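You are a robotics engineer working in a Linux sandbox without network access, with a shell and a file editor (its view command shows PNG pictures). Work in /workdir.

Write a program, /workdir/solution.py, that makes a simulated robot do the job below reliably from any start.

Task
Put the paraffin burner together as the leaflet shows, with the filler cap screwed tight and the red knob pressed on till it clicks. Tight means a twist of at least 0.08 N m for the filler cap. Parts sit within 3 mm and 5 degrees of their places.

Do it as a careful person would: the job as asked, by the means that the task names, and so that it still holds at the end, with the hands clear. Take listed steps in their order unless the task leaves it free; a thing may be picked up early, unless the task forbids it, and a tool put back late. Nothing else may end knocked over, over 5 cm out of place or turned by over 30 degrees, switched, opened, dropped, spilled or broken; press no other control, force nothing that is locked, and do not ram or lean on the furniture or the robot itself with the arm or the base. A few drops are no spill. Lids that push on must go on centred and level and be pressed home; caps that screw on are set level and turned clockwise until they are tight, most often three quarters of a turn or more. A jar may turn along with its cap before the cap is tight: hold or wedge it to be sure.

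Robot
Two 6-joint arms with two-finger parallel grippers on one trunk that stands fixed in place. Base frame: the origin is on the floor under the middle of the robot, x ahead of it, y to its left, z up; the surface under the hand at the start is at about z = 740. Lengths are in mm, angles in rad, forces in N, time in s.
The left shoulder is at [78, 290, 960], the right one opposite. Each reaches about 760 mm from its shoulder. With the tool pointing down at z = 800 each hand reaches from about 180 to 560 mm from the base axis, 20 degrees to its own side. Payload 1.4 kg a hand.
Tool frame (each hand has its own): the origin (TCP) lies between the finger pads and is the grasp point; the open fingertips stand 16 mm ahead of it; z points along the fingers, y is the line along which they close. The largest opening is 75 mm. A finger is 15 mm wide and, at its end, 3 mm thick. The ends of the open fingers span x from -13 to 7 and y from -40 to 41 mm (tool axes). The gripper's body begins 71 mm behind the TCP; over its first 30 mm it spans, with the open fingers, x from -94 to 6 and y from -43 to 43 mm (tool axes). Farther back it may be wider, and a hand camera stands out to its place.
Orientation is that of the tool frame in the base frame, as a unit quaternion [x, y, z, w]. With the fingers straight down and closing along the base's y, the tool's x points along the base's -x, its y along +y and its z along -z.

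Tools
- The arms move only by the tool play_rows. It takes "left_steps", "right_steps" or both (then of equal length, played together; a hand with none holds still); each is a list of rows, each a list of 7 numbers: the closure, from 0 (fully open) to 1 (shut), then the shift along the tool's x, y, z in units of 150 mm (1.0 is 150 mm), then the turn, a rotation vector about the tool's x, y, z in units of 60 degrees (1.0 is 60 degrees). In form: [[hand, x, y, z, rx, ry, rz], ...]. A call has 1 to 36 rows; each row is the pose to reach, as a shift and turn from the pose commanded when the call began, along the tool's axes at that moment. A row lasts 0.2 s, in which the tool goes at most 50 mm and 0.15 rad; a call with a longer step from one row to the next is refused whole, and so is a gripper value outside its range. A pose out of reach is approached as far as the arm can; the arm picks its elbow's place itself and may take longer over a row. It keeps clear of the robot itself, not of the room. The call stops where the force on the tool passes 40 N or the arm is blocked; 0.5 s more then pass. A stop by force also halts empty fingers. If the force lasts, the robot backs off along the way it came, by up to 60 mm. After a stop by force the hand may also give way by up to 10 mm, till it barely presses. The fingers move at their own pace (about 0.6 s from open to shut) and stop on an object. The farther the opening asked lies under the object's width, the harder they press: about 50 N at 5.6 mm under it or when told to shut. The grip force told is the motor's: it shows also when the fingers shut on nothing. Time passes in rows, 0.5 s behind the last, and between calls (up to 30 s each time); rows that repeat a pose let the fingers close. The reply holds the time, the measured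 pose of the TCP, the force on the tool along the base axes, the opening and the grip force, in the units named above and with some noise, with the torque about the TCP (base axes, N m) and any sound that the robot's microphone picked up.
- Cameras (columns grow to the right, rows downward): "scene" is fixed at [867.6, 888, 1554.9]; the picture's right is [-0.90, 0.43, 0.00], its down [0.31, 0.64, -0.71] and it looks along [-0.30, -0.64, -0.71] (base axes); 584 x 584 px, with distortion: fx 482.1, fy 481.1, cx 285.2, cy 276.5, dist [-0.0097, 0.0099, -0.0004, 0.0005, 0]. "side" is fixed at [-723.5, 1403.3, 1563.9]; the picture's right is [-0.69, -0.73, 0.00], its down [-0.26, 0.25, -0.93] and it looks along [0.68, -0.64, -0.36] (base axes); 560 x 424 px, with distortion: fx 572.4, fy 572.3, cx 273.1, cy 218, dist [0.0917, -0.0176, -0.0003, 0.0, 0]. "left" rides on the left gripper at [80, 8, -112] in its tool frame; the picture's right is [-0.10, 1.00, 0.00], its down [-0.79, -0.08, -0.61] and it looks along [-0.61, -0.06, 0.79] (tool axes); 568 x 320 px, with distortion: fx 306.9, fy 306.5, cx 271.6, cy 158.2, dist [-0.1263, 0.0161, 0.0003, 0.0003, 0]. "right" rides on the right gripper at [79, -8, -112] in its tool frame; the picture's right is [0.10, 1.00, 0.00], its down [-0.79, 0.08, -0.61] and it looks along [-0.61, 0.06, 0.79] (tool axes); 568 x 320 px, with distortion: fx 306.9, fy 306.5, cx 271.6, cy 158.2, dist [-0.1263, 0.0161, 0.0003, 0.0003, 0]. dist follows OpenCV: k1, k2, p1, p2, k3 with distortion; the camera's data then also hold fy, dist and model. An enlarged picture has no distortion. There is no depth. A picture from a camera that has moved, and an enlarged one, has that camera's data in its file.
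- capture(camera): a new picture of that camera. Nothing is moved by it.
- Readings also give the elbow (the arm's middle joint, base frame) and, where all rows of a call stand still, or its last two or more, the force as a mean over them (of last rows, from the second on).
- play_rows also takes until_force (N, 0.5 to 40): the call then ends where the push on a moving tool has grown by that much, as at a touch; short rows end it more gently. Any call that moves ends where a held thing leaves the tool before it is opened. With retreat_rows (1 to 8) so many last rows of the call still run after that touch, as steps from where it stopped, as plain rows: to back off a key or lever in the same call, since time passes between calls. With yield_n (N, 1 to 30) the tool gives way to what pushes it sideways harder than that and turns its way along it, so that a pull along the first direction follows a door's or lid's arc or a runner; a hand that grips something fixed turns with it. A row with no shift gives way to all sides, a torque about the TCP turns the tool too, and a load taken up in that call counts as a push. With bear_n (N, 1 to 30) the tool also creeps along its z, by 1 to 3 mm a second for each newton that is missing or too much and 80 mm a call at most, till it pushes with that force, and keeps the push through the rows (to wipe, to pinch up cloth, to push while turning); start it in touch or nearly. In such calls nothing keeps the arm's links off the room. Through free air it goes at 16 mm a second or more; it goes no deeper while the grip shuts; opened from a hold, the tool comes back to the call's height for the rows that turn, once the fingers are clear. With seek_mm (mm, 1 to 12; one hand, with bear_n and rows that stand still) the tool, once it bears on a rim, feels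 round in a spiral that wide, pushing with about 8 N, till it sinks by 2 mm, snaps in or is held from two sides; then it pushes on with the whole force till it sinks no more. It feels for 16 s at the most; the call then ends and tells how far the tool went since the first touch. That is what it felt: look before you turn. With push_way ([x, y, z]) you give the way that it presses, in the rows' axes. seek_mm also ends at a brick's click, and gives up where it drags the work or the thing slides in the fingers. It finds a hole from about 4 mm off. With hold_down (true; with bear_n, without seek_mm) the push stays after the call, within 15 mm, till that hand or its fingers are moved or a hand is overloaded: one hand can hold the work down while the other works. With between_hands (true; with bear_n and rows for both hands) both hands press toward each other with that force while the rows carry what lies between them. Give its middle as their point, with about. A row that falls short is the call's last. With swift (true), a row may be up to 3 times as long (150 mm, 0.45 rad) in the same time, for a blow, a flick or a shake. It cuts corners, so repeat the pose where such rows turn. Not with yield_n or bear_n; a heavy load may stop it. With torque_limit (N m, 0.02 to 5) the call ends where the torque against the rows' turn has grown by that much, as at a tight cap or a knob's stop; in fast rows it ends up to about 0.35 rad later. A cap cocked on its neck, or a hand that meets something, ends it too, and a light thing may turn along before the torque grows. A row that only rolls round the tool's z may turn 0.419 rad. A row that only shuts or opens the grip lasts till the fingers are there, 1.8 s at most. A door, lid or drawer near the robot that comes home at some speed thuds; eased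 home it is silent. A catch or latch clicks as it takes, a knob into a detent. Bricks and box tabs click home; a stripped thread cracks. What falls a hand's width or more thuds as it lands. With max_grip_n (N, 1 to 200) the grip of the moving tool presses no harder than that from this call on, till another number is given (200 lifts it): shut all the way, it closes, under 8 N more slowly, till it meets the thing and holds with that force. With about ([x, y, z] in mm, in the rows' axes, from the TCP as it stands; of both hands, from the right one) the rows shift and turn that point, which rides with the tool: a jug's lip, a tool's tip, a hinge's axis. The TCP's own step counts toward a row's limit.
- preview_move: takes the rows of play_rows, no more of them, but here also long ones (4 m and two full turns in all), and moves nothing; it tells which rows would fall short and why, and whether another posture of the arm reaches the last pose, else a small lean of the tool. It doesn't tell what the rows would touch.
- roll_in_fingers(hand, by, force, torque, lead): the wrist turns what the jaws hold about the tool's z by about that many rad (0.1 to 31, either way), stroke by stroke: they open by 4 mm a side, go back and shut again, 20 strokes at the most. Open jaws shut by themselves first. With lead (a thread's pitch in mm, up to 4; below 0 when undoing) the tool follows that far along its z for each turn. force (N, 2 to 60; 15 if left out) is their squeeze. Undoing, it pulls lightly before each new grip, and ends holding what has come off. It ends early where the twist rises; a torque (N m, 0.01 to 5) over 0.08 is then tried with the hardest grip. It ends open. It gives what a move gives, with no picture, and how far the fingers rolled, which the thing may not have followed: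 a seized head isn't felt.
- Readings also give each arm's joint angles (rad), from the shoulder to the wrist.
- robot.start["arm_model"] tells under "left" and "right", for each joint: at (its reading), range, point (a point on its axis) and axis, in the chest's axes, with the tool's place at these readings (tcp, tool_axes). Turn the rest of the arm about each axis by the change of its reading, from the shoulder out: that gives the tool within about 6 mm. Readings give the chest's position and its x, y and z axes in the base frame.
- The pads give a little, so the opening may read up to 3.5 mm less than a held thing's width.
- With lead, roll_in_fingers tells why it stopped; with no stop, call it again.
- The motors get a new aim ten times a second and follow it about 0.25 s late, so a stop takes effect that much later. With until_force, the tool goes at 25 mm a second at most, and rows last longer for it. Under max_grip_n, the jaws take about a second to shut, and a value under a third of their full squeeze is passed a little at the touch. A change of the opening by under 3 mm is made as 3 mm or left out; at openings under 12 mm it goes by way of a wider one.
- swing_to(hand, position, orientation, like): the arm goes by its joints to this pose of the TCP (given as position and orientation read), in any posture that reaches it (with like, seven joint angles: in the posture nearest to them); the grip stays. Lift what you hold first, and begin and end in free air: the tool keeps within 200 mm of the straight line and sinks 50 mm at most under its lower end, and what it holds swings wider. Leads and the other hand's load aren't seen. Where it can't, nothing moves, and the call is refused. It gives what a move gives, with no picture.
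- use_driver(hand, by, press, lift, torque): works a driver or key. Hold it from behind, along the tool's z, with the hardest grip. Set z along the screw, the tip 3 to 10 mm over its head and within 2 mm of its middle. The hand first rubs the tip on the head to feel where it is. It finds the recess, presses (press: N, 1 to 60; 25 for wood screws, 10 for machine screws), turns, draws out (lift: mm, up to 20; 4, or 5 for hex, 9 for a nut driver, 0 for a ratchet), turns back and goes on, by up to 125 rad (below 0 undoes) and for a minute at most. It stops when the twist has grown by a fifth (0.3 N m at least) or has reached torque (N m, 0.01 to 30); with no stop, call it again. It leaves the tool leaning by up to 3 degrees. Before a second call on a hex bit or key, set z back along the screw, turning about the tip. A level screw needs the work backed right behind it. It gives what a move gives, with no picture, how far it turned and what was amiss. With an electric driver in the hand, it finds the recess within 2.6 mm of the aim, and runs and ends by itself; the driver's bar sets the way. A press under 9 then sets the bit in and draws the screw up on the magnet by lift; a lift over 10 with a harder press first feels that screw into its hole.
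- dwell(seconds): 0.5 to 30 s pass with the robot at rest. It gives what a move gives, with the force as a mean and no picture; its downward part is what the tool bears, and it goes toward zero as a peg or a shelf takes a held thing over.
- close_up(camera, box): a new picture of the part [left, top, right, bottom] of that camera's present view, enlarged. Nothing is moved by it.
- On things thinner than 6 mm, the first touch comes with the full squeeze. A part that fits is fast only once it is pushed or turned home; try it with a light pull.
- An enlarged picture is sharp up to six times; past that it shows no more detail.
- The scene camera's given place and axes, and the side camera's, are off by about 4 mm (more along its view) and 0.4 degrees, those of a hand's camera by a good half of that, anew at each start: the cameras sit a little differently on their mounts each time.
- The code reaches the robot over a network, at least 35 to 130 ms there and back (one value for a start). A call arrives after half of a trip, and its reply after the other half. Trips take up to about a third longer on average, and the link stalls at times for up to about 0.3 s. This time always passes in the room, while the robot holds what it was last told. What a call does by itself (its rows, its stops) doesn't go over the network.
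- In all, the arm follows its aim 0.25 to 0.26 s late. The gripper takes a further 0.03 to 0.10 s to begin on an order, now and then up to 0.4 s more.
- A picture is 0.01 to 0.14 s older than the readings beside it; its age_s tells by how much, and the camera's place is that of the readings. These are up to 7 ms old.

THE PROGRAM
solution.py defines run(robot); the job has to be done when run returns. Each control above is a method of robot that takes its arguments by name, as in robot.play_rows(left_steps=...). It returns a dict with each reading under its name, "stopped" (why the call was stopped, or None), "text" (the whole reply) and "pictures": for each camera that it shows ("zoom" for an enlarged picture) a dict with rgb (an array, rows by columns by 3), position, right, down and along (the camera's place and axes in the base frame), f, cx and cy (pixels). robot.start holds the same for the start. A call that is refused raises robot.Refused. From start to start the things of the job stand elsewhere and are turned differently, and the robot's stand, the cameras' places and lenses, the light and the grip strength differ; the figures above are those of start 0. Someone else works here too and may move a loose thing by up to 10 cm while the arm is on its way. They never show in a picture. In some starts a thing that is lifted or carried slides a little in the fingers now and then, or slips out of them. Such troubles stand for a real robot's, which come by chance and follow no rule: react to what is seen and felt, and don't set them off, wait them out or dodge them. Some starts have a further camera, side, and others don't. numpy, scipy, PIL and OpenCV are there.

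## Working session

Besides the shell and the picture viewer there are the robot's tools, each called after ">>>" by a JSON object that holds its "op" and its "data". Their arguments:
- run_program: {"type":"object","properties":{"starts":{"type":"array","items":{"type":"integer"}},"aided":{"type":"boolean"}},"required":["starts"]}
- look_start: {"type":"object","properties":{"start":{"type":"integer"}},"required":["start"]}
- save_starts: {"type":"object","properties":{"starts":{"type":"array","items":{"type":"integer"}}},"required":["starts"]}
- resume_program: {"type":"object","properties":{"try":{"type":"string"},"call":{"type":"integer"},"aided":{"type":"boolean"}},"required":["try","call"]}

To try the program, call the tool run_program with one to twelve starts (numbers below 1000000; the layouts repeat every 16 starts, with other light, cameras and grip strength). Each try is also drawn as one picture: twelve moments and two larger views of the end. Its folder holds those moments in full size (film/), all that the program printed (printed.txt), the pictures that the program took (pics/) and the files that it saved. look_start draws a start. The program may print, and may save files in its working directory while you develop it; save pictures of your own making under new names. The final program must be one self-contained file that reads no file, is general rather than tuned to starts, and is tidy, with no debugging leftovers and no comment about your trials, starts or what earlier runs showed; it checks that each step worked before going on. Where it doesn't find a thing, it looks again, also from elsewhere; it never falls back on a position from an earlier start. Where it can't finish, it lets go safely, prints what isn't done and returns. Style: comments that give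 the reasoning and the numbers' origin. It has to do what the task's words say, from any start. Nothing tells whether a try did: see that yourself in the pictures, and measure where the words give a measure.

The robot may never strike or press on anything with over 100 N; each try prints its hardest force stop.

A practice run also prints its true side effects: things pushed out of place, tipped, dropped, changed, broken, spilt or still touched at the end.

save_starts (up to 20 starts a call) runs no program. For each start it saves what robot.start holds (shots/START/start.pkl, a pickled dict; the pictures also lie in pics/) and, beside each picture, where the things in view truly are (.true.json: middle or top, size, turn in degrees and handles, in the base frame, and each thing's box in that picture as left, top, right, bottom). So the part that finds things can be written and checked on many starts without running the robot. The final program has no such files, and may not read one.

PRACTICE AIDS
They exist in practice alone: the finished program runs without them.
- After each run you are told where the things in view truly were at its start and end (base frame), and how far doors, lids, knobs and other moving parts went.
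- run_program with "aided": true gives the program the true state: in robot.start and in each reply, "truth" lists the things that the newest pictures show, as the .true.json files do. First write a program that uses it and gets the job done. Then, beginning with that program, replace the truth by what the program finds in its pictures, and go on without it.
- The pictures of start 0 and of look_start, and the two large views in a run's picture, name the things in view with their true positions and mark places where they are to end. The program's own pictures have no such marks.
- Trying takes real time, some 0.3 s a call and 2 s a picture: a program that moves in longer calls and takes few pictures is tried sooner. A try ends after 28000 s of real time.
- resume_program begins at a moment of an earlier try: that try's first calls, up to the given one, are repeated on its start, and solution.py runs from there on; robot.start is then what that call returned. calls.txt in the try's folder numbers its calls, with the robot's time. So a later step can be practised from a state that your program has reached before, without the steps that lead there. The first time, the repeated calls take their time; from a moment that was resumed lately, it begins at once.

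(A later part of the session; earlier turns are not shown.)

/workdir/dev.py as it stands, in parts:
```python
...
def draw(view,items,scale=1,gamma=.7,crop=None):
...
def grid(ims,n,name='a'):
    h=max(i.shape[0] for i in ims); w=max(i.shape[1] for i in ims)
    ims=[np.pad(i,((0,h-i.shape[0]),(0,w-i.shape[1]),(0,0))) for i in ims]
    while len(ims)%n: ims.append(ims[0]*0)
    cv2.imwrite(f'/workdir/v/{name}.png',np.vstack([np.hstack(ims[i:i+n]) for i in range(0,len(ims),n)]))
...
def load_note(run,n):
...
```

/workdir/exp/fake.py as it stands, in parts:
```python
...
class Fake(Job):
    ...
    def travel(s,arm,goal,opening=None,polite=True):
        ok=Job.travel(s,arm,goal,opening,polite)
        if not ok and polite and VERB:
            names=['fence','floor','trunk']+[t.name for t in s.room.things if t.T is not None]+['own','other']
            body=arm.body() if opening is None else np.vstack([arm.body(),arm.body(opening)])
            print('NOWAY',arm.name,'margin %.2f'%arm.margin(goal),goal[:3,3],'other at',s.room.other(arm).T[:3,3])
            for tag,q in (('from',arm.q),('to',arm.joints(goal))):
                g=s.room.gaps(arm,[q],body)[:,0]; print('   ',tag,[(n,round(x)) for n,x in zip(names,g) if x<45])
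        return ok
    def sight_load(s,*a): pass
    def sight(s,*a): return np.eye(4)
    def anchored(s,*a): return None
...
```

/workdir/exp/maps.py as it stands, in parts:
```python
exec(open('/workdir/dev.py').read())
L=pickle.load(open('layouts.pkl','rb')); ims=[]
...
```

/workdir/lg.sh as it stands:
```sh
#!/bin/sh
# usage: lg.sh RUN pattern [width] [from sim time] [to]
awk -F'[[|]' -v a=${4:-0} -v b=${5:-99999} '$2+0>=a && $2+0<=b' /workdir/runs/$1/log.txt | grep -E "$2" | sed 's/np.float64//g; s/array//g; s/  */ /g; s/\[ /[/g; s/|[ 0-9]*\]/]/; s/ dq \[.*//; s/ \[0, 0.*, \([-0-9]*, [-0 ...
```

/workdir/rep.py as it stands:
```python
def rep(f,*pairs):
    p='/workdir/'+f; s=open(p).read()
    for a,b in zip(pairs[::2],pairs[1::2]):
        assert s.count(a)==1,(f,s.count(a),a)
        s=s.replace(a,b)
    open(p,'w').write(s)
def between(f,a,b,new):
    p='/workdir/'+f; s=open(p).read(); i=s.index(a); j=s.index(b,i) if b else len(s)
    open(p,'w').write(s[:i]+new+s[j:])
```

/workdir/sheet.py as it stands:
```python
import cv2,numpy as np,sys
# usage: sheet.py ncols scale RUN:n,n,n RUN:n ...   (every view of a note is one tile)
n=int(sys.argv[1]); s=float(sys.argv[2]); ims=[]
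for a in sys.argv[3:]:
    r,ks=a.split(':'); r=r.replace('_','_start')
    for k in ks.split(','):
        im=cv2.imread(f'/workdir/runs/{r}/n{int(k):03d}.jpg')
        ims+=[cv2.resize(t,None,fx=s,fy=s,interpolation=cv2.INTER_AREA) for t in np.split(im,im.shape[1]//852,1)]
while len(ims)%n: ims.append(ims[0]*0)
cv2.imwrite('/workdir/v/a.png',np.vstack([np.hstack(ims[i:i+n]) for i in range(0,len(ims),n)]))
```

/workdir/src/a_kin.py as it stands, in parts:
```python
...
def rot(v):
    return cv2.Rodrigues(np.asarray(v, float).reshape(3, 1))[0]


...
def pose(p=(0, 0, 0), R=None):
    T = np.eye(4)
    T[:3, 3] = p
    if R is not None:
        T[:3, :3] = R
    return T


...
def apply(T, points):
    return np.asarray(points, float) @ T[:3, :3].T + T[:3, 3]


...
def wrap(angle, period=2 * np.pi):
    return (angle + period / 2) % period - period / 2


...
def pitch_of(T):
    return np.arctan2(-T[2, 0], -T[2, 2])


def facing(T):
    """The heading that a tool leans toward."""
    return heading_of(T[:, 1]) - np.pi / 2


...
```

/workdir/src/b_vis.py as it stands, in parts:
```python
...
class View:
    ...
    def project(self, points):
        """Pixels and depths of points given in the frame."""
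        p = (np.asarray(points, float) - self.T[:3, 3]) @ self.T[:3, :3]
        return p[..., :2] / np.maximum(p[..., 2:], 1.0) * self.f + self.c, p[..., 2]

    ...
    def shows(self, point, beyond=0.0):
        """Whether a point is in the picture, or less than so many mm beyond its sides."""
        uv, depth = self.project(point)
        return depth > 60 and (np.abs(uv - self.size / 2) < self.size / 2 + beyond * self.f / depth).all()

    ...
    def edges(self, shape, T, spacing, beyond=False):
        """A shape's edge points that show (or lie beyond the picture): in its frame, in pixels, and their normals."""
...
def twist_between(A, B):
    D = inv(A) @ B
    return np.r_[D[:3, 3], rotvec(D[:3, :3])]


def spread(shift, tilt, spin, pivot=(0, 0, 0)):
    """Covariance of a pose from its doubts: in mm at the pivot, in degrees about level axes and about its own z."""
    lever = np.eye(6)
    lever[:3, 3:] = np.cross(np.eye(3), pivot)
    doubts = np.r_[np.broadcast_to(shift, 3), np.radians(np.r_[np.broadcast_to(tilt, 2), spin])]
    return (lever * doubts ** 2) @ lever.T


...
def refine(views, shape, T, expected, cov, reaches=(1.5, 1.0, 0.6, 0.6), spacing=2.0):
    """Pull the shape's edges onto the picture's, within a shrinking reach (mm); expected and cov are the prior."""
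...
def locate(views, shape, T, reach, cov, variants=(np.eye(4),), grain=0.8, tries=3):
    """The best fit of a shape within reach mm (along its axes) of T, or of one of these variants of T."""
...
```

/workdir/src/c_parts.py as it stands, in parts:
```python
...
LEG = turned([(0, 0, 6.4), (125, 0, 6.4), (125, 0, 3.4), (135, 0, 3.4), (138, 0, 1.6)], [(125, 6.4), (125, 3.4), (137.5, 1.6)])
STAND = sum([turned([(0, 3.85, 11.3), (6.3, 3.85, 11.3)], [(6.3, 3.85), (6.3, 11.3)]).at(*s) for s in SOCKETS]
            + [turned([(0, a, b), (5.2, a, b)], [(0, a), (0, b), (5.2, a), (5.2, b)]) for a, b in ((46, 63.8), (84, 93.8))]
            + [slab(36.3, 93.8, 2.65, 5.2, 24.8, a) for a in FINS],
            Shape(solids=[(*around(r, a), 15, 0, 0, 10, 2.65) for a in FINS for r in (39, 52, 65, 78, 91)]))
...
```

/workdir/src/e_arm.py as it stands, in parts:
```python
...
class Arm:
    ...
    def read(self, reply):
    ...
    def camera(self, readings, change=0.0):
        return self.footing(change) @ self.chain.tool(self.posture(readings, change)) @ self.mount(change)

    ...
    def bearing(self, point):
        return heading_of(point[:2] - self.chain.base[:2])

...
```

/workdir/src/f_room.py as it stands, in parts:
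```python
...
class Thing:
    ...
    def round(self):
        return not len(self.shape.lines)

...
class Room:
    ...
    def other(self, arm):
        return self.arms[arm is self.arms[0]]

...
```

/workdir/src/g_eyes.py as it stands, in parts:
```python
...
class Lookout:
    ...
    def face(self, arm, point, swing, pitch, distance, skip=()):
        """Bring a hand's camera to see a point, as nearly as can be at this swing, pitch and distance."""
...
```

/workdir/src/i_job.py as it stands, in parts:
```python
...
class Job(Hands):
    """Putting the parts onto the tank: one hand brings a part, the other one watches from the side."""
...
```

```bash
cd /workdir && ./lg.sh 019_start97 "turn|width" 110 550 930 | awk 'NR%1==0' | sed 's/ F \[.*//' | awk '{ if ($0 ~ /tank turned/) printf " {%s}", $4; else if ($0 ~ /width/) printf "\n%s\n", $0; else { n=split($0,a," "); printf " %s", a[n] } }' | tr -d ']' ; echo; for s in 99 101 105; do ./lg.sh 019_start$s " turn" 110 | sed 's/ *\] F \[.*//' | awk '{ if ($0 ~ /tank turned/) printf " {%s}", $4; else { n=split($0,a," "); printf " %s", a[n] } }' | tr -d ']' ; echo; done; ./lg.sh 019_start97 "turn|width|grasp" 130 550 630; python3 sheet.py 2 0.75 019_97:102,182,200,123
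```

```text
[595 width 30.7 31.8 [-0.43 -0.19 -0.44 0.1 0.02 -0.09
 0.03 0.04 0.07 {0.58} 0.07 0.07 0.03 {0.6} 0.08 0.04 0.02 {0.8} 0.03 0.01 0.03 {0.55} 0.09 0.05 0.03 {4.62}
[676 width 30.7 31.4 [-1.06 -0.46 0.26 -0.17 -0.09 -0.22
 0.04 0.01 0.03 {0.48} 0.03 -0.02 0.03 {0.21} 0.05 0.06 -0.01 {0.97} 0.09 0.03 0.02 {0.77} 0.04 0.06 0.05 {2.17}
[762 width 30.7 32.6 [-0.05 -0.14 -0.01 0.18 0.12 0.03
 0.08 0.06 0.01 {0.81} 0.04 0.03 0.01 {0.92} 0.02 0.03 0.06 {0.31} 0.04 0.04 0.0 {5.51}
[842 width 30.7 32.6 [-1.05 -0.17 -0.38 -0.11 -0.07 -0.08
 0.05 0.04 0.05 {2.43}
[895 width 30.7 33.0 [0.4 -0.73 -0.54 0.25 0.08 -0.05
 0.04 0.04 0.03 {0.42} 0.04 0.04 0.01 {0.38} 0.1 0.02 0.04 {0.7} 0.08 0.04 0.02 {2.41}
 0.04 -0.01 0.01 {0.01} 0.04 0.0 0.03 {0.02} 0.0 0.02 0.01 {0.0} 0.08 0.07 0.06 {0.03} 0.06 0.06 0.0 {0.01} 0.04 0.02 0.08 {0.02} 0.0 0.01 0.08 {0.02} 0.03 0.02 0.0 {0.03} 0.03 0.02 0.03 {0.49} 0.02 0.0 0.04 {0.54} 0.02 0.06 0.05 {0.54} 0.03 0.06 0.06 {0.53} 0.08 0.03 0.04 {0.46} 0.04 0.05 0.06 {0.11} 0.02 0.06 -0.01 {0.09} 0.02 0.04 0.04 {-0.13} 0.03 0.03 0.03 {-0.01} 0.0 0.07 0.0 {0.22} 0.04 0.01 0.03 {0.19} 0.03 0.06 -0.01 {0.41} 0.04 0.02 0.05 {0.25} 0.09 0.04 0.04 {-0.04} 0.04 0.05 0.06 {-0.07} 0.1 0.13 {0.1} 0.21 {0.29} 0.34 {0.85}
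 0.04 0.05 0.09 {-0.03} 0.08 0.07 0.07 {-0.03} -0.01 0.06 0.1 {-0.11} 0.06 -0.02 0.07 {-0.08} -0.01 0.03 0.04 {-0.1} 0.08 0.05 0.07 {-0.08} 0.05 0.02 0.06 {-0.09} 0.05 0.09 0.02 {-0.1} 0.05 0.05 0.04 {-0.16} 0.06 0.08 0.05 {-0.15} 0.06 0.07 0.07 {-0.17} 0.02 0.07 0.05 {-0.16} 0.04 0.07 0.02 {-0.18} 0.07 0.09 0.0 {-0.29} 0.05 0.04 0.03 {-0.31} 0.08 0.06 0.07 {-0.32} 0.03 0.05 0.03 {-0.26} 0.06 0.01 0.06 {-0.27} 0.03 0.04 0.04 {-0.21} 0.07 0.03 -0.05 {-0.22} 0.05 0.08 0.03 {-0.24} 0.12 0.05 0.06 {-0.25} 0.08 0.04 0.07 {-0.25} 0.04 0.14 {-0.26} 0.19 {-0.26} 0.24 {-0.21} 0.43 {-0.21}
 0.05 0.04 0.06 {-0.21} 0.05 0.1 0.05 {-0.19} 0.06 0.02 0.06 {-0.21} 0.03 0.05 0.04 {-0.19} 0.09 0.03 0.08 {-0.09} 0.01 0.0 0.04 {-0.01} 0.04 0.05 0.01 {-0.19} 0.04 0.08 0.05 {-0.24} 0.05 0.04 0.03 {-0.23} -0.02 0.01 0.0 {-0.22} 0.07 -0.02 0.06 {-0.19} 0.08 0.03 0.01 {-0.14} 0.04 0.03 0.04 {-0.09} 0.04 0.04 0.07 {-0.03} 0.02 0.05 0.05 {-0.09} 0.04 0.04 0.06 {-0.23} 0.05 0.04 0.05 {-0.22} 0.05 0.05 0.01 {-0.14} 0.04 0.03 0.01 {-0.11} 0.0 0.05 0.03 {-0.02} 0.0 0.05 0.06 {0.03} 0.04 -0.01 0.07 {-0.17} 0.06 0.06 0.07 {-0.33} 0.07 0.04 0.11 {-0.32} 0.4 {-0.31} 0.3 {0.04}
[585] grasp miss [-0.68 0.82 -48.82 -0. -0.13 0.18]
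[592] grasp miss [-0.25 0.94 -0.55 -0.19 -0.07 0.04]
[595] width 30.7 31.8 [-0.43 -0.19 -0.44 0.1 0.02 -0.09]
[596] turn 1 [0.16 1.26 4.26] M [0.02, 0.02, 0.03] F [-0.2 0. 6.2]
[597] turn 2 [-0.55 0.26 4.54] M [0.04, -0.07, 0.04] F [-1.9 0. 5.1]
[598] turn 3 [-0.81 -0.64 4.2 ] M [0.08, 0.05, 0.07] F [-1.5 1.4 7.2]
[598] tank turned 0.58 [0.39975523750431713, 98, ([1.11, -4.29, -4.86])]
[600] turn 4 [-0.6 -0.53 4.25] M [0.03, 0.04, 0.07] F [-0.4 0.6 7. ]
[601] turn 5 [-1.03 0. 3.89] M [0.02, -0.02, 0.07] F [-1.2 0. 5.9]
[602] turn 6 [-0.8 -0.05 3.93] M [0.01, 0.03, 0.03] F [0.7 -0.5 6.9]
[602] tank turned 0.6 [0.36067651453142224, 98, ([1.01, -4.32, -5.01])]
[605] turn 7 [-1.11 0.01 3.68] M [0.04, 0.05, 0.08] F [-0.4 0.9 5.2]
[606] turn 8 [-0.93 0.41 3.64] M [0.16, 0.07, 0.04] F [-1.7 0. 5.2]
[607] turn 9 [-0.98 0.24 3.58] M [0.0, 0.04, 0.02] F [-1.5 0.9 5.2]
[607] tank turned 0.8 [0.31084735904621436, 105, ([0.93, -4.81, -5.73])]
[609] turn 10 [-1.03 0.41 3.42] M [-0.03, -0.05, 0.03] F [-2.1 0.3 4.9]
[610] turn 11 [-1.01 0.01 3.37] M [-0.02, -0.02, 0.01] F [-1.1 0.2 5.2]
[611] turn 12 [-1.06 0.25 3.25] M [-0.11, 0.0, 0.03] F [-1.7 0.3 4.2]
[611] tank turned 0.55 [0.39048428891942594, 98, ([1.1 , -4.38, -4.86])]
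[614] turn 13 [-1.01 0.52 3.14] M [-0.01, -0.03, 0.09] F [-2.4 1.5 5.4]
[615] turn 14 [-0.35 0.64 3.47] M [-0.04, 0.08, 0.05] F [3. -1. 5.6]
[616] turn 15 [-0.34 0.77 3.12] M [0.02, -0.04, 0.03] F [-0.6 -1.3 7.7]
[616] tank turned 4.62 [0.3472402219428549, 105, ([1.14, -4.4 , -4.93])]
```

View /workdir/v/a.png

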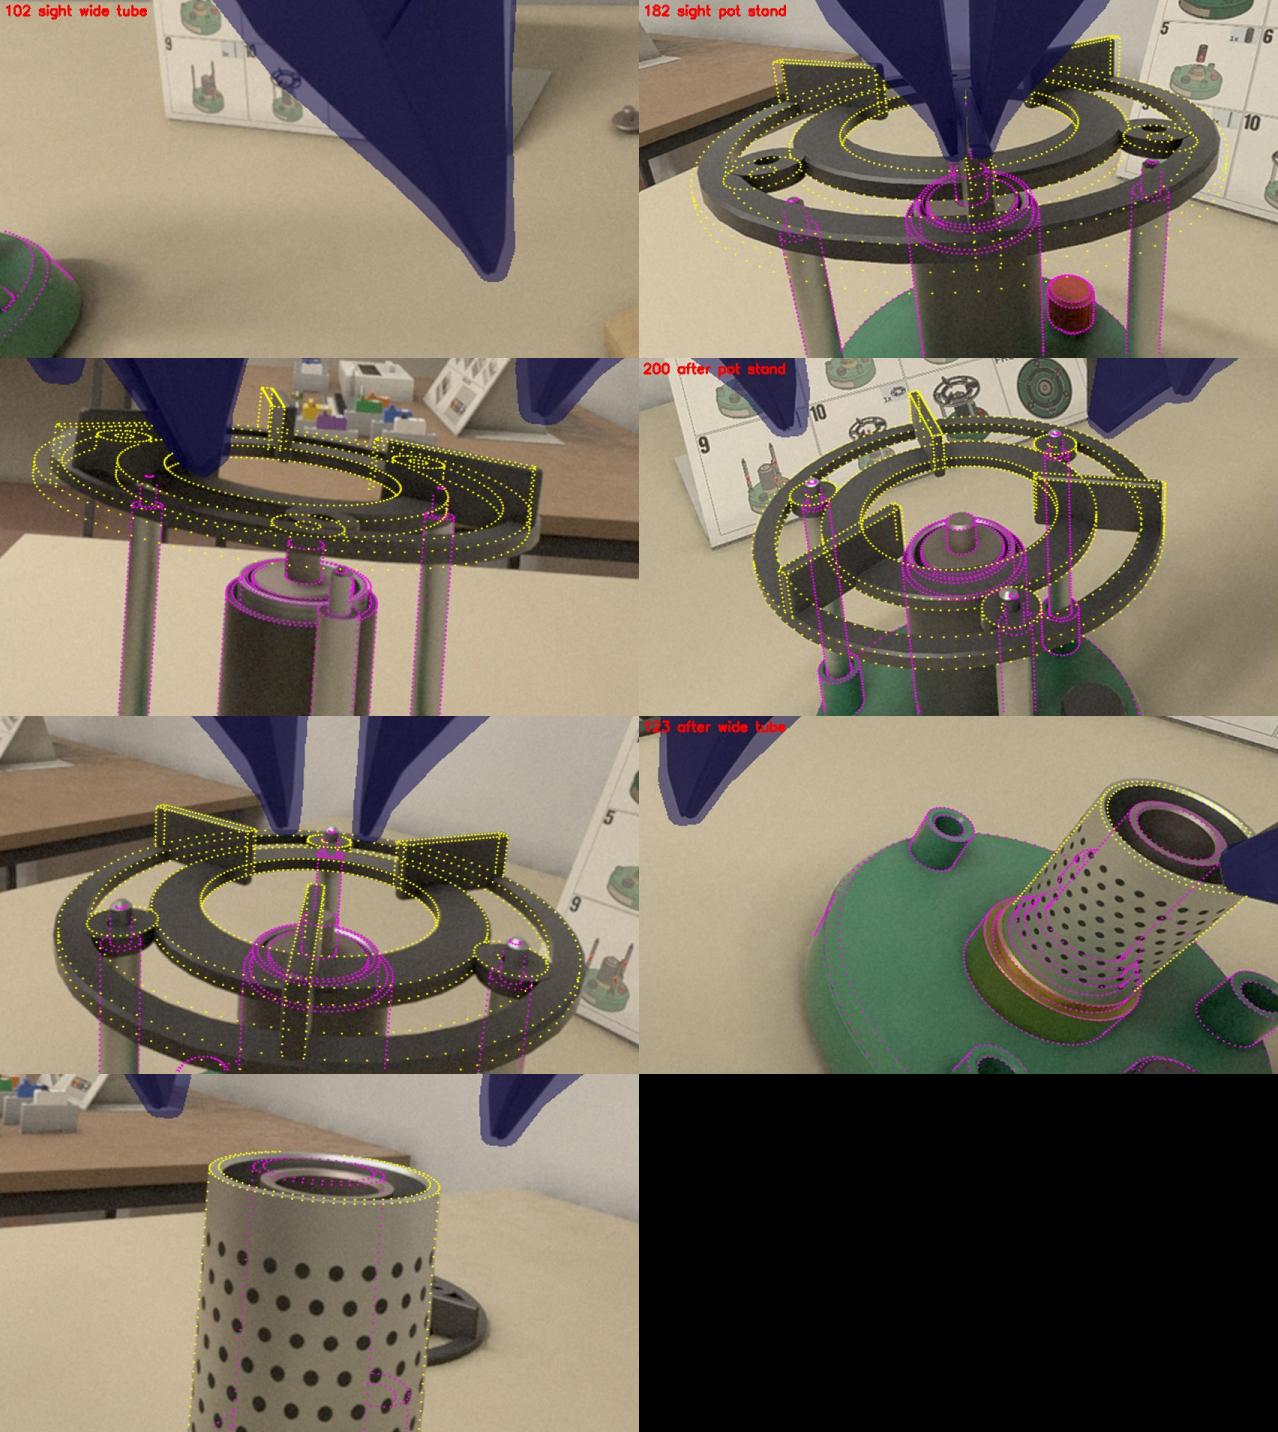

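```bash
cd /workdir && ./lg.sh 019_start105 " tank \[| cal " 100 0 1800 | paste - - | cut -c1-120 | tail -22;  ./lg.sh 019_start99 "." 130 593 640; ./lg.sh 019_start99 "sight|off|at \[|TROUBLE|no tank|load" 150 1954 2125 | sed 's/ F \[.*//'
```

```text
[12] tank [589.64 294.08 740.05] -1.12 [0, 0] 9.41	[16] #3 cal 0.65 810
[16] tank [592. 292.05 740.04] -1.12 [0, 0, 0] 10.98	[27] #4 cal 0.58 758
[27] tank [592.41 293.03 740.16] -1.12 [0, 0] 12.56	[37] #5 cal 0.65 804
[37] tank [592.07 293.64 740.21] -1.12 [0, 0] 13.68	[41] #6 cal 0.61 824
[41] tank [591.87 293.46 740.19] -1.12 [0, 0] 14.23	[60] tank [579.25 287.49 740. ] -1.13 [0, 0] 15.61
[68] #8 cal 0.45 766	[68] tank [576.65 284.41 739.92] -1.13 [0, 0] 19.25
[73] #9 cal 0.46 751	[73] tank [576.3 284.03 740.01] -1.14 [0, 0] 23.73
[77] #10 cal 0.48 763	[77] tank [576.16 284.34 740.09] -1.14 [0, 0] 26.73
[81] #11 cal 0.49 780	[81] tank [576.04 284.28 739.88] -1.13 [0, 0] 29.54
[474] #35 cal 0.45 763	[474] tank [575.25 283.18 739.84] -1.14 [0, 0] 32.67
[584] #42 cal 0.44 795	[584] tank [574.96 283.4 739.78] -1.14 [0, 0] 36.9
[638] #47 cal 0.41 692	[638] tank [574.84 282.94 739.76] -1.14 [0, 0] 44.14
[851] #51 cal 0.43 707	[851] tank [574.68 282.86 739.74] -1.14 [0, 0] 54.27
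[902] #56 cal 0.43 858	[902] tank [574.4 282.22 739.72] -1.14 [1, 1] 67.83
[1102] #71 cal 0.42 945	[1102] tank [572.79 283.34 739.68] -1.14 [1, 1] 70.84
[1214] #81 cal 0.41 560	[1214] tank [574.17 282.27 739.71] -1.15 [1, 1] 79.22
[1309] #89 cal 0.4 1235	[1309] tank [573.71 282.48 739.74] -1.15 [1, 1] 83.25
[1499] #104 cal 0.34 1055	[1499] tank [573.42 284.07 739.94] -1.14 [1, 1] 88.94
[1648] #116 cal 0.35 805	[1651] #117 cal 0.36 807
[1657] #118 cal 0.32 899	[1676] #121 cal 0.48 757
[1676] tank [574.46 285.49 739.29] -1.14 [-1, 1] 152.41	[1778] #130 cal 0.32 1194
[1793] #133 cal 0.34 1190	[1793] tank [573.35 282.94 739.91] -1.14 [1, 1] 159.71
[593] #36 after knob 0.5 179 [0.02 -0.06 0.18] [-0.11 -0.23]
[593] TRUTH None
[593] plan filler cap 6.43 left -12.0 direct takes 4.3 mounts 1.47 direct 6.43
[622] #37 see filler cap 0.69 127 0.62 [0.46 -1.86 2.35] 20
[625] #38 see filler cap 0.58 39 5.0 [-1.06 0.33 0.07] 10
[625] grasp miss [6.41 -0.63 -52.6 0.45 0.1 -0.28]
[629] settle [0.14 -1.26 -0.73] lag [-0.5 -2.02 -3.46 2.93 1.4 -0.78]
[632] settle [-0.36 1.13 -0.23] lag [1.53 -2.39 -2.22 5.52 0.76 1.98]
[636] settle [0.49 -0.82 0.01] lag [-1.41 -4.49 -1.82 0.96 2.42 -1.6 ]
[636] #39 see filler cap 0.0 0 5.0 [0. 0. 0.] 5
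[639] TROUBLE filler cap the filler cap isn't where it was
[2028] #131 sight leg 0.47 617 [-1.75 -0.37 0.4 ] 0.55 703 [-0.82 -0.89 -0.23] | part 0.73 198 dhold [-0.95 0.12 -0.52 0.04 -0.63 0. ]
[2028] off [-3.07 0.06 15.25] tilt [0.25 0.11] sd [0.59 0.21 0.42 0.22 0.62 0.01]
[2040] #132 sight leg 0.47 574 [-0.62 -1.25 0.21] 0.55 706 [-0.68 -0.68 0.04] | part 0.73 193 dhold [0.19 0.02 1.41 -0.02 -0.16 0. ]
[2040] off [0.99 0.88 7.94] tilt [-0.22 0.15] sd [0.57 0.21 0.46 0.22 0.61 0.01]
[2044] #133 sight leg 0.48 605 [-1.23 -0.59 -0.01] 0.56 701 [-0.73 -0.72 0.09] | part 0.74 193 dhold [0.29 -0.03 0.05 0.02 -0.08 0. ]
[2044] off [0.63 -0.69 5.85] tilt [-0.15 0.1 ] sd [0.56 0.22 0.47 0.23 0.6 0.01]
[2049] at [-0.05 -0.06 27.74] tilt [-0.11 0.12] push 0
[2050] at [1.52 -0.61 24.87] tilt [-0.51 0.01] push 0
[2050] at [1.73 -0.42 24.35] tilt [-0.57 0.01] push 0
[2051] at [2.04 -0.39 24.44] tilt [-0.63 0.12] push 0
[2055] at [3.79 -0.07 24.47] tilt [-0.97 -0.2 ] push 1
[2060] at [3.86 0.46 24.25] tilt [-1.13 -0.37] push 2
[2064] at [3.49 1.19 23.78] tilt [-0.9 -0.3] push 4
[2068] at [3.19 1.64 23.58] tilt [-1.01 -0.75] push 7
[2070] TROUBLE leg the leg won't go into its place
[2078] #135 sight leg 0.49 612 [-1.82 -0.39 0.46] 0.54 723 [-1.78 0.87 0.89] | part 0.74 193 dhold [-0.3 0.04 -0.18 -0.02 0.17 -0. ]
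[2078] off [-0.39 -0.82 18.02] tilt [0.35 -0.03] sd [0.58 0.21 0.5 0.21 0.61 0.01]
[2090] #136 sight leg 0.48 608 [-2.25 -0.44 0.38] 0.54 709 [-1.75 0.98 0.95] | part 0.73 188 dhold [-0.22 -0.03 2.62 0.01 0. 0. ]
[2090] off [0.76 0.15 9.22] tilt [-0.03 0.01] sd [0.56 0.22 0.43 0.22 0.61 0.01]
[2104] at [0.26 -0.4 27.91] tilt [0.12 0.14] push 0
[2105] at [1.51 -0.51 27.14] tilt [-0.17 0.13] push 0
[2106] at [1.56 -0.59 26.84] tilt [-0.17 0.13] push 0
[2110] at [3.77 0.02 26.42] tilt [-1.2 0.08] push 1
[2114] at [3.49 -0.3 26.48] tilt [-1.06 -0.48] push 2
[2118] at [3.11 0.74 25.97] tilt [-0.97 -0.06] push 4
[2122] at [2.62 1.42 25.5 ] tilt [-0.83 -0.41] push 7
[2125] TROUBLE leg the leg won't go into its place
```

```bash
cd /workdir && python3 - <<'E'
from rep import *
rep('exp/fake.py',"    def sight_load(s,*a): pass\n","""    def face(s,arm,point,*a):
        ok=Job.face(s,arm,point,*a)
        if not ok: OUT.append(' NOFACE'); VERB and print('NOFACE',arm.name,point,a[:3])
        elif VERB and a[2] in (230,400): print('   face',arm.name,'swing %.1f pitch %.1f d %.0f'%(wrap(facing(arm.T)-arm.bearing(point)),pitch_of(arm.T),np.linalg.norm(arm.camera(arm.readings)[:3,3]-point)),'wanted %.1f'%a[0],'angle to other %.0f'%np.degrees(wrap(facing(arm.T)-facing(s.room.other(arm).T))))
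        return ok
    def sight_load(s,*a): pass
""","if not ok and polite and VERB","if not ok and VERB")
E
OMP_NUM_THREADS=1 timeout 280 python3 exp/fake.py 1 v | cut -c1-150 | head -70
```

```text
plan knob 6.2 left 28.0 direct takes 3.6 mounts 0.7 direct 6.2
   face right swing 0.4 pitch 0.8 d 290 wanted 0.5 angle to other 85
plan filler cap 5.3 left 10.0 direct takes 3.5 mounts 1.5 direct 5.3
   face right swing 0.2 pitch 0.7 d 290 wanted 0.2 angle to other 87
screw left 0.0 25
   face right swing 0.0 pitch 0.4 d 430 wanted 0.0 angle to other -46
plan wick 3.4 left 36.0 direct takes 0.9 mounts 0.9 direct 3.4
   face right swing 0.2 pitch 0.5 d 430 wanted 0.4 angle to other 78
plan collar 4.3 left 0.0 direct takes 2.8 mounts 1.5 direct 4.3
   face right swing 0.2 pitch 0.7 d 290 wanted 0.4 angle to other 78
plan narrow tube 2.4 left 36.0 direct takes 0.7 mounts 0.1 direct 2.4
   face right swing 0.4 pitch 0.6 d 325 wanted 0.4 angle to other 89
plan wide tube 2.0 left 28.0 direct takes 1.0 mounts 0.4 direct 2.0
NOFACE right [436. 219. 835.] (np.float64(0.4147779393965081), 0.5, 230)
plan jacket 6.6 right 52.0 direct takes 2.2 mounts 1.0 direct 6.6
   face left swing -0.6 pitch 0.6 d 325 wanted -0.4 angle to other -101
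plan spreader 15.3 right 52.0 direct takes 8.6 mounts 2.9 direct 15.3
   face left swing -0.4 pitch 0.6 d 325 wanted -0.4 angle to other -89
plan leg 8.7 right 10.0 relay takes 0.8 mounts 0.2 direct 10.7
set down at [320. -20.] 7.9 inf
plan leg 0.9 left 10.0 direct takes 0.7 mounts 0.2 direct 0.9
NOWAY right margin 0.25 [481.3 -73.3 953.8] other at [318.6 -19.1 874.5]
    from []
    to [('other', 8)]
   face right swing 0.4 pitch 0.8 d 325 wanted 0.6 angle to other 80
plan leg 3.3 right 44.0 direct takes 0.8 mounts 0.2 direct 3.3
   face left swing -0.4 pitch 0.8 d 325 wanted -0.3 angle to other -94
plan leg 4.4 right 52.0 direct takes 0.8 mounts 0.1 direct 4.4
   face left swing -0.4 pitch 0.8 d 325 wanted -0.3 angle to other -93
plan pot stand 9.8 left 28.0 direct takes 7.6 mounts 0.4 direct 9.8
   face right swing 0.4 pitch 0.8 d 360 wanted 0.6 angle to other 39
== layout 1 done cpu 95 s, robot 1254 s  |knob 6.2 l 28 |filler cap 5.3 l 10 screw l0/25 |wick 3.4 l 36 |collar 4.3 l 0 |narrow tube 2.4 l 36 |wide tu
```

```bash
cd /workdir && sed -n 71,100p dev.py; cat > /tmp/h.py <<'E'
exec(open('/workdir/dev.py').read())
ims=[]
for run,n in (('019_start99',133),('019_start99',136),('019_start99',126),('019_start105',141),('019_start101',134),('019_start97',160)):
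    r=load_note(run,n); views,items=r['views'],r['items']
    T=items[-1][1]
    for v in views:
        for z in (3,130):
            uv,d=v.project(apply(T,[0,0,z]))
            if not v.shows(apply(T,[0,0,z])) or (z<10 and 'after' in r['tag']): continue
            s=260/(26*v.f[0]/d); im=draw(v,[],1); im=cv2.warpAffine(im,np.array([[s,0,130-uv[0]*s],[0,s,130-uv[1]*s]]),(260,260),flags=cv2.INTER_CUBIC)
            v.hiders={}
            for p in (v.edges(LEG,T,2.0)[1]-uv)*s+130: cv2.circle(im,tuple(int(x) for x in p.round()),1,(0,255,255),-1)
            ims.append(np.ascontiguousarray(im[::-1,::-1]))
grid(ims,5)
E
python3 /tmp/h.py
```

```text
def edge_stats(shape,obs,reach=.6):
    S={}
    for o in obs:
        view,T=o[:2]
        pts,uv,normal,edge=edges_id(view,shape,T,1.5)
        depth=view.project(apply(T,pts))[1]; k=view.f[0]/np.median(depth); px=max(reach*k,2.)
        off,w=find_edges(view,uv,normal,px)
        for e in np.unique(edge): S.setdefault(e,[]).append(np.c_[off[edge==e]/k,w[edge==e]])
    nc=len(shape.circles); nl=len(shape.lines)
    for e in sorted(S):
        a=np.vstack(S[e]); d=shape.circles[e] if e<nc else shape.lines[e-nc] if e<nc+nl else shape.walls[(e-nc-nl)//2]
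        if e>=nc+nl and (e-nc-nl)%2: continue
        print(e,d,len(a),'w %.2f  mean %.2f rms %.2f'%(a[:,1].mean(),np.average(a[:,0],weights=a[:,1]+1e-9),np.sqrt(np.average(a[:,0]**2,weights=a[:,1]+1e-9))))
class _T: pass
def mkshape(d): return Shape(**d)
def load_note(run,n):
    r=pickle.load(open(f'/workdir/runs/{run}/n{n:03d}.pkl','rb')); V=[]
    for d in r['views']:
        v=View.__new__(View); v.T=d['T']; v.f=d['f']; v.c=d['c']; v.rgb=cv2.imdecode(d['rgb'],1); v.free=cv2.imdecode(d['free'],0)
        v.size=np.array(v.rgb.shape[1::-1]); v.cache={}; v.hiders={}
        for name,s,P in d['hiders']:
            t=_T(); t.name=name; t.shape=mkshape(s); v.hiders[t]=P
        V.append(v)
    return r['tag'],V,[(mkshape(s),T) for s,T in r['items']],r['rest']
def notes(run): return sorted(int(f[-7:-4]) for f in glob.glob(f'/workdir/runs/{run}/n*.pkl'))
def drop(view,name):
    view.hiders={t:P for t,P in view.hiders.items() if t.name!=name}; return view

def edges_id(view,shape,T,sp):
    pts,uv,normal=view.edges(shape,T,sp); eye=apply(inv(T),view.T[:3,3])Traceback (most recent call last):
  File "/tmp/h.py", line 4, in <module>
    r=load_note(run,n); views,items=r['views'],r['items']
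                                    ~^^^^^^^^^
TypeError: tuple indices must be integers or slices, not str
```

View /workdir/v/a.png

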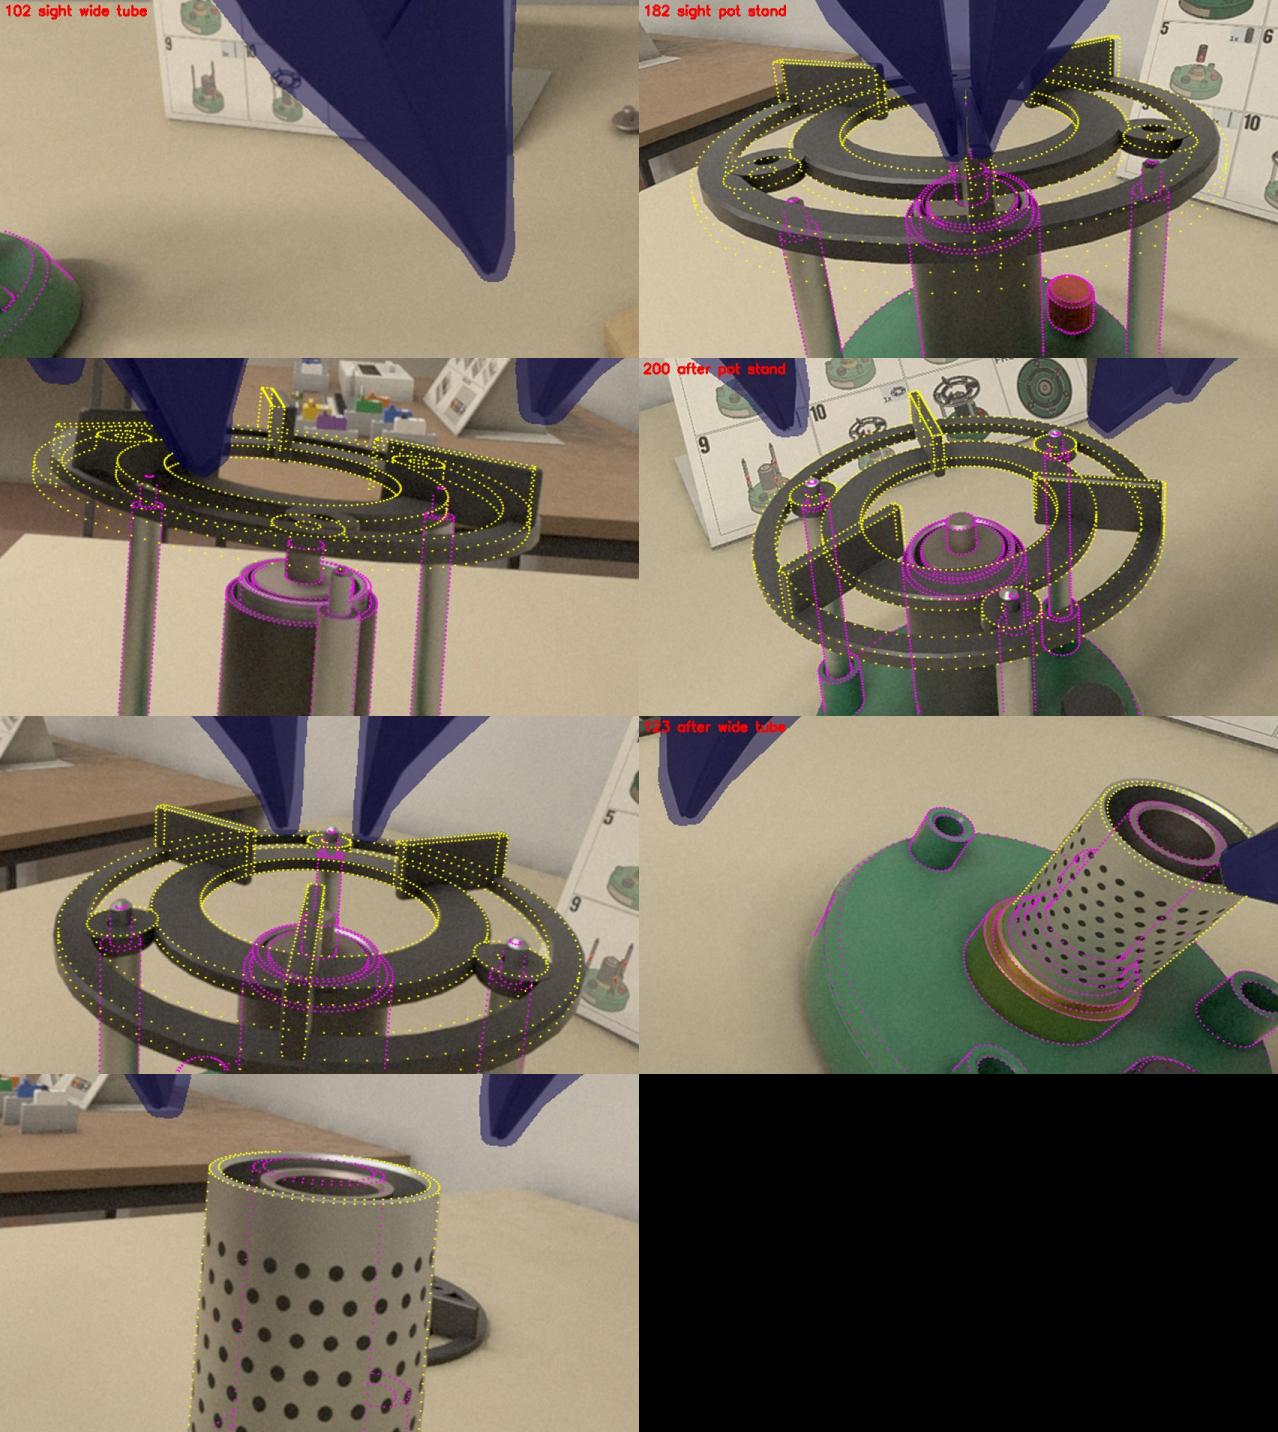

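```bash
cd /workdir && sed -i "s/r=load_note(run,n); views,items=r\['views'\],r\['items'\]/tag,views,items,_=load_note(run,n)/; s/r\['tag'\]/tag/" /tmp/h.py && python3 /tmp/h.py; cat > /tmp/i.py <<'E'
exec(open('/workdir/dev.py').read())
g=np.array([48,0,15.])
for n in (182,184,186,188):
    tag,views,items,rest=load_note('019_start97',n); T=items[-1][1]; K=items[0][1]
    turns=[pose(g)@pose(R=rot([0,a,0]))@pose(-g) for a in np.arange(-.3,.31,.05)]
    f=locate(views,STAND,T,[16,2,16],spread([10,1.5,10],[.7,20],1,g),turns,1.3,6)
    print(n,f.support,twist_between(T@pose(g),f.T@pose(g))*[1,1,1,57,57,57],'tilt',np.degrees(f.T[2,:2]))
E
python3 /tmp/i.py; for s in 97 99 101; do ./lg.sh 019_start$s "pot stand" 170 1900 | grep -v TROUBLE | sed 's/sight pot stand.*| part/sight/'; done
```

```text
182 0.24907718467261075 [-5.78 -0.11  2.59 -0.15 -2.58 -0.4 ] tilt [ 4.68 -1.18]
184 0.24227983001470593 [-2.87  0.07  2.08  0.1  -1.53 -0.02] tilt [ 3.75 -0.71]
186 0.25637890734942864 [ 0.82  0.15  3.69 -0.29 -2.64 -0.31] tilt [ 4.32 -1.15]
188 0.2486032974906517 [-1.78 -0.17  3.74 -0.27 -2.75 -0.4 ] tilt [ 4.37 -1.28]
[2382] plan pot stand 9.85 left 36.0 direct takes 7.64 mounts 0.46 direct 9.85
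[2409] #178 see pot stand 0.46 1012 0.72 [-4.51 1.33 3.45] 20
[2413] #179 see pot stand 0.37 1049 0.57 [-0.57 0.35 -0.17] 10
[2424] #180 see pot stand 0.45 797 5.0 [-0.35 -1.12 0.4 ] 5
[2472] #182 sight 0.17 1847 dhold [5.9 -0.34 -3.13 -0.08 -0.18 0.15]
[2499] #184 sight 0.17 1833 dhold [3.46 -0.26 -3.4 -0.03 -0.42 -0.24]
[2526] #186 sight 0.15 1811 dhold [-0.74 -0.45 -4.11 0.01 -0.05 0.02]
[2555] #188 sight 0.15 1834 dhold [1.91 -0.08 -3.94 -0.03 -0.07 0.02]
[2582] #189 load pot stand 0.27 1806 0.36 [0.57 0.03 -2.39 0.11 -1.95 -0.53]
[2629] plan pot stand 10.93 right 44.0 direct takes 6.89 mounts 2.35 direct 10.93
[2645] #190 see pot stand 0.47 1158 1.12 [-0.72 -2.2 -0.78] 20
[2652] #191 see pot stand 0.4 1083 0.86 [-0.33 -1.44 0.68] 10
[2663] #192 see pot stand 0.36 869 0.72 [-0.83 0.44 0.39] 5
[2702] #194 sight 0.31 1855 dhold [-2.01 0.75 0.18 -0.14 0.39 0.24]
[2725] #195 sight 0.25 1848 dhold [-0.74 0.79 0.24 0.1 0.4 -0.42]
[2742] #196 sight 0.34 1855 dhold [1.3 -2.27 -0.7 0.1 -0.39 0.29]
[2755] #197 sight 0.26 1851 dhold [-1.42 2.21 0.64 -0.21 0.26 -0.31]
[2777] #198 sight 0.29 1797 dhold [-1.33 -1.59 -1.38 0.36 -0.39 -0.04]
[2786] #199 sight 0.32 1764 dhold [1.09 0.4 1.92 -0.11 -0.52 -0.22]
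[2794] #200 after pot stand 0.3 2215 [0.81 0.54 0.88] [-0.28 0.11]
[2798] plan pot stand 5.88 left 0.0 direct takes 4.44 mounts 0.4 direct 5.88
[2825] #174 see pot stand 0.45 905 1.01 [-2.18 -12.07 1.35] 20
[2831] #175 see pot stand 0.5 798 0.68 [-0.47 -2.23 0.52] 10
[2839] #176 see pot stand 0.46 630 0.64 [2.11 -1.41 0.2 ] 5
[2843] #177 see pot stand 0.46 619 0.46 [-1.04 0.52 0.14] 5
[2881] #179 sight 0.28 1497 dhold [0.97 0.18 -1.54 0.12 -0.36 -0.15]
[2891] #180 sight 0.28 1576 dhold [-0.03 -0.02 -0.43 -0.21 -0.45 0.04]
[2915] #182 sight 0.45 599 dhold [0.26 -0.07 -0.16 0.16 -0.67 0.03]
[2926] #183 sight 0.27 1537 dhold [0.12 0.02 0.62 0.15 0.09 -0.01]
[2935] #184 after pot stand 0.22 1741 [0.24 0.51 -0.31] [-0.12 -0.04]
[2228] plan pot stand 8.77 left 28.0 direct takes 5.64 mounts 1.5 direct 8.77
[2245] #149 see pot stand 0.46 1070 1.1 [7.88 -2.52 1.37] 20
[2252] #150 see pot stand 0.4 1003 0.32 [-1.34 -0.89 0.52] 10
[2260] #151 see pot stand 0.44 753 0.43 [0.22 -1.63 -0.02] 5
[2305] #153 sight 0.28 1618 dhold [-0.51 0.07 -1.02 -0.06 0.32 0.07]
[2314] #154 sight 0.29 1615 dhold [-0.87 -0.81 -0.49 -0.15 -0.03 -0.46]
[2325] #155 sight 0.3 1556 dhold [1.11 0.89 0.51 0.03 -0.07 0.17]
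[2336] #156 sight 0.24 1554 dhold [-1.81 -1.34 -1.99 0.15 -0.23 0.65]
[2345] #157 sight 0.24 1537 dhold [-0.64 -0.69 0.3 -0.1 0.06 0.35]
[2352] #158 after pot stand 0.3 2078 [-1.24 0.58 0.91] [0.18 0.23]
```

View /workdir/v/a.png

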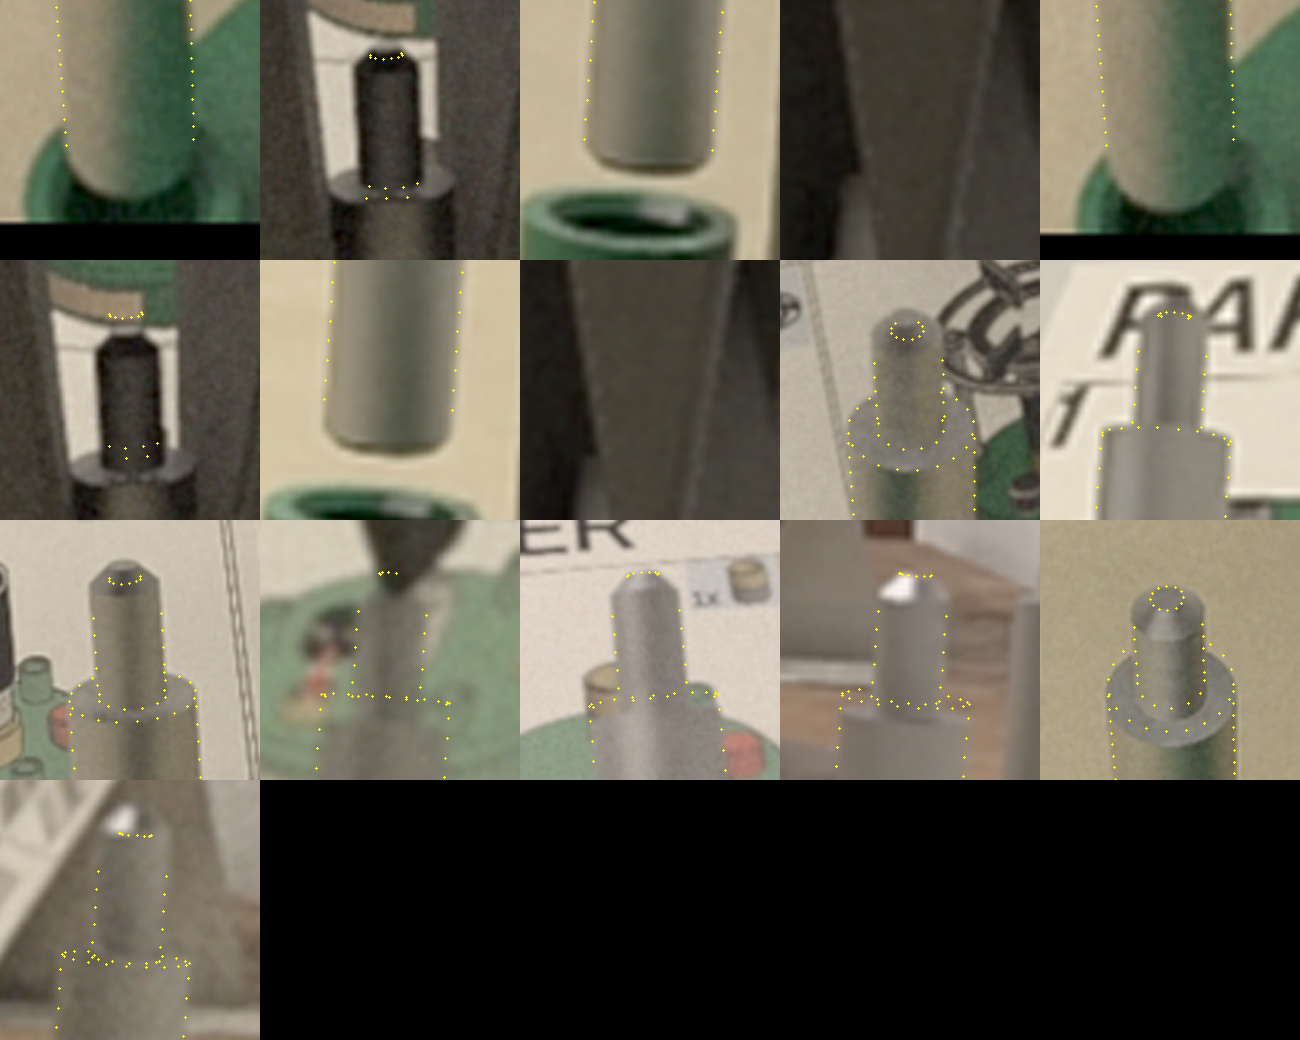

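```bash
cd /workdir && cat > /tmp/j.py <<'E'
exec(open('/workdir/dev.py').read())
ims=[]
for run,n in (('019_start105',104),('019_start105',118),('019_start105',130),('019_start105',121)):
    tag,views,items,rest=load_note(run,n); sh,T=items[0]
    # whole tank shape from a later sight note
    for m in range(n,n+12):
        t2,v2,i2,_=load_note(run,m)
        if t2.startswith('sight'): sh=i2[0][0]; break
    f=refine(views,sh,T,T,spread(30,5,10)); print(n,rest,f.support,np.sqrt(np.diag(f.cov))*[1,1,1,57,57,57],np.linalg.norm(views[0].T[:3,3]-T[:3,3]))
    ims.append(draw(views[0],[(sh,T)],3,crop=700)[::-1,::-1])
grid(ims,2)
E
python3 /tmp/j.py
```

```text
104 (0.34213889672658876, 1055) 0.3425607358606489 [0.63 0.4  0.18 0.14 0.15 0.22] 416.95776786263184
118 (0.320513469805428, 899) 0.3200668213837825 [0.36 0.99 0.15 0.19 0.14 0.31] 440.18972058928136
130 (0.32444544510966855, 1194) 0.33614121336125047 [0.33 1.05 0.21 0.19 0.13 0.26] 624.7086463214181
121 (0.477535743529015, 757) 0.47714522615396726 [0.33 0.44 0.31 0.21 0.18 0.18] 364.94632491206437
```

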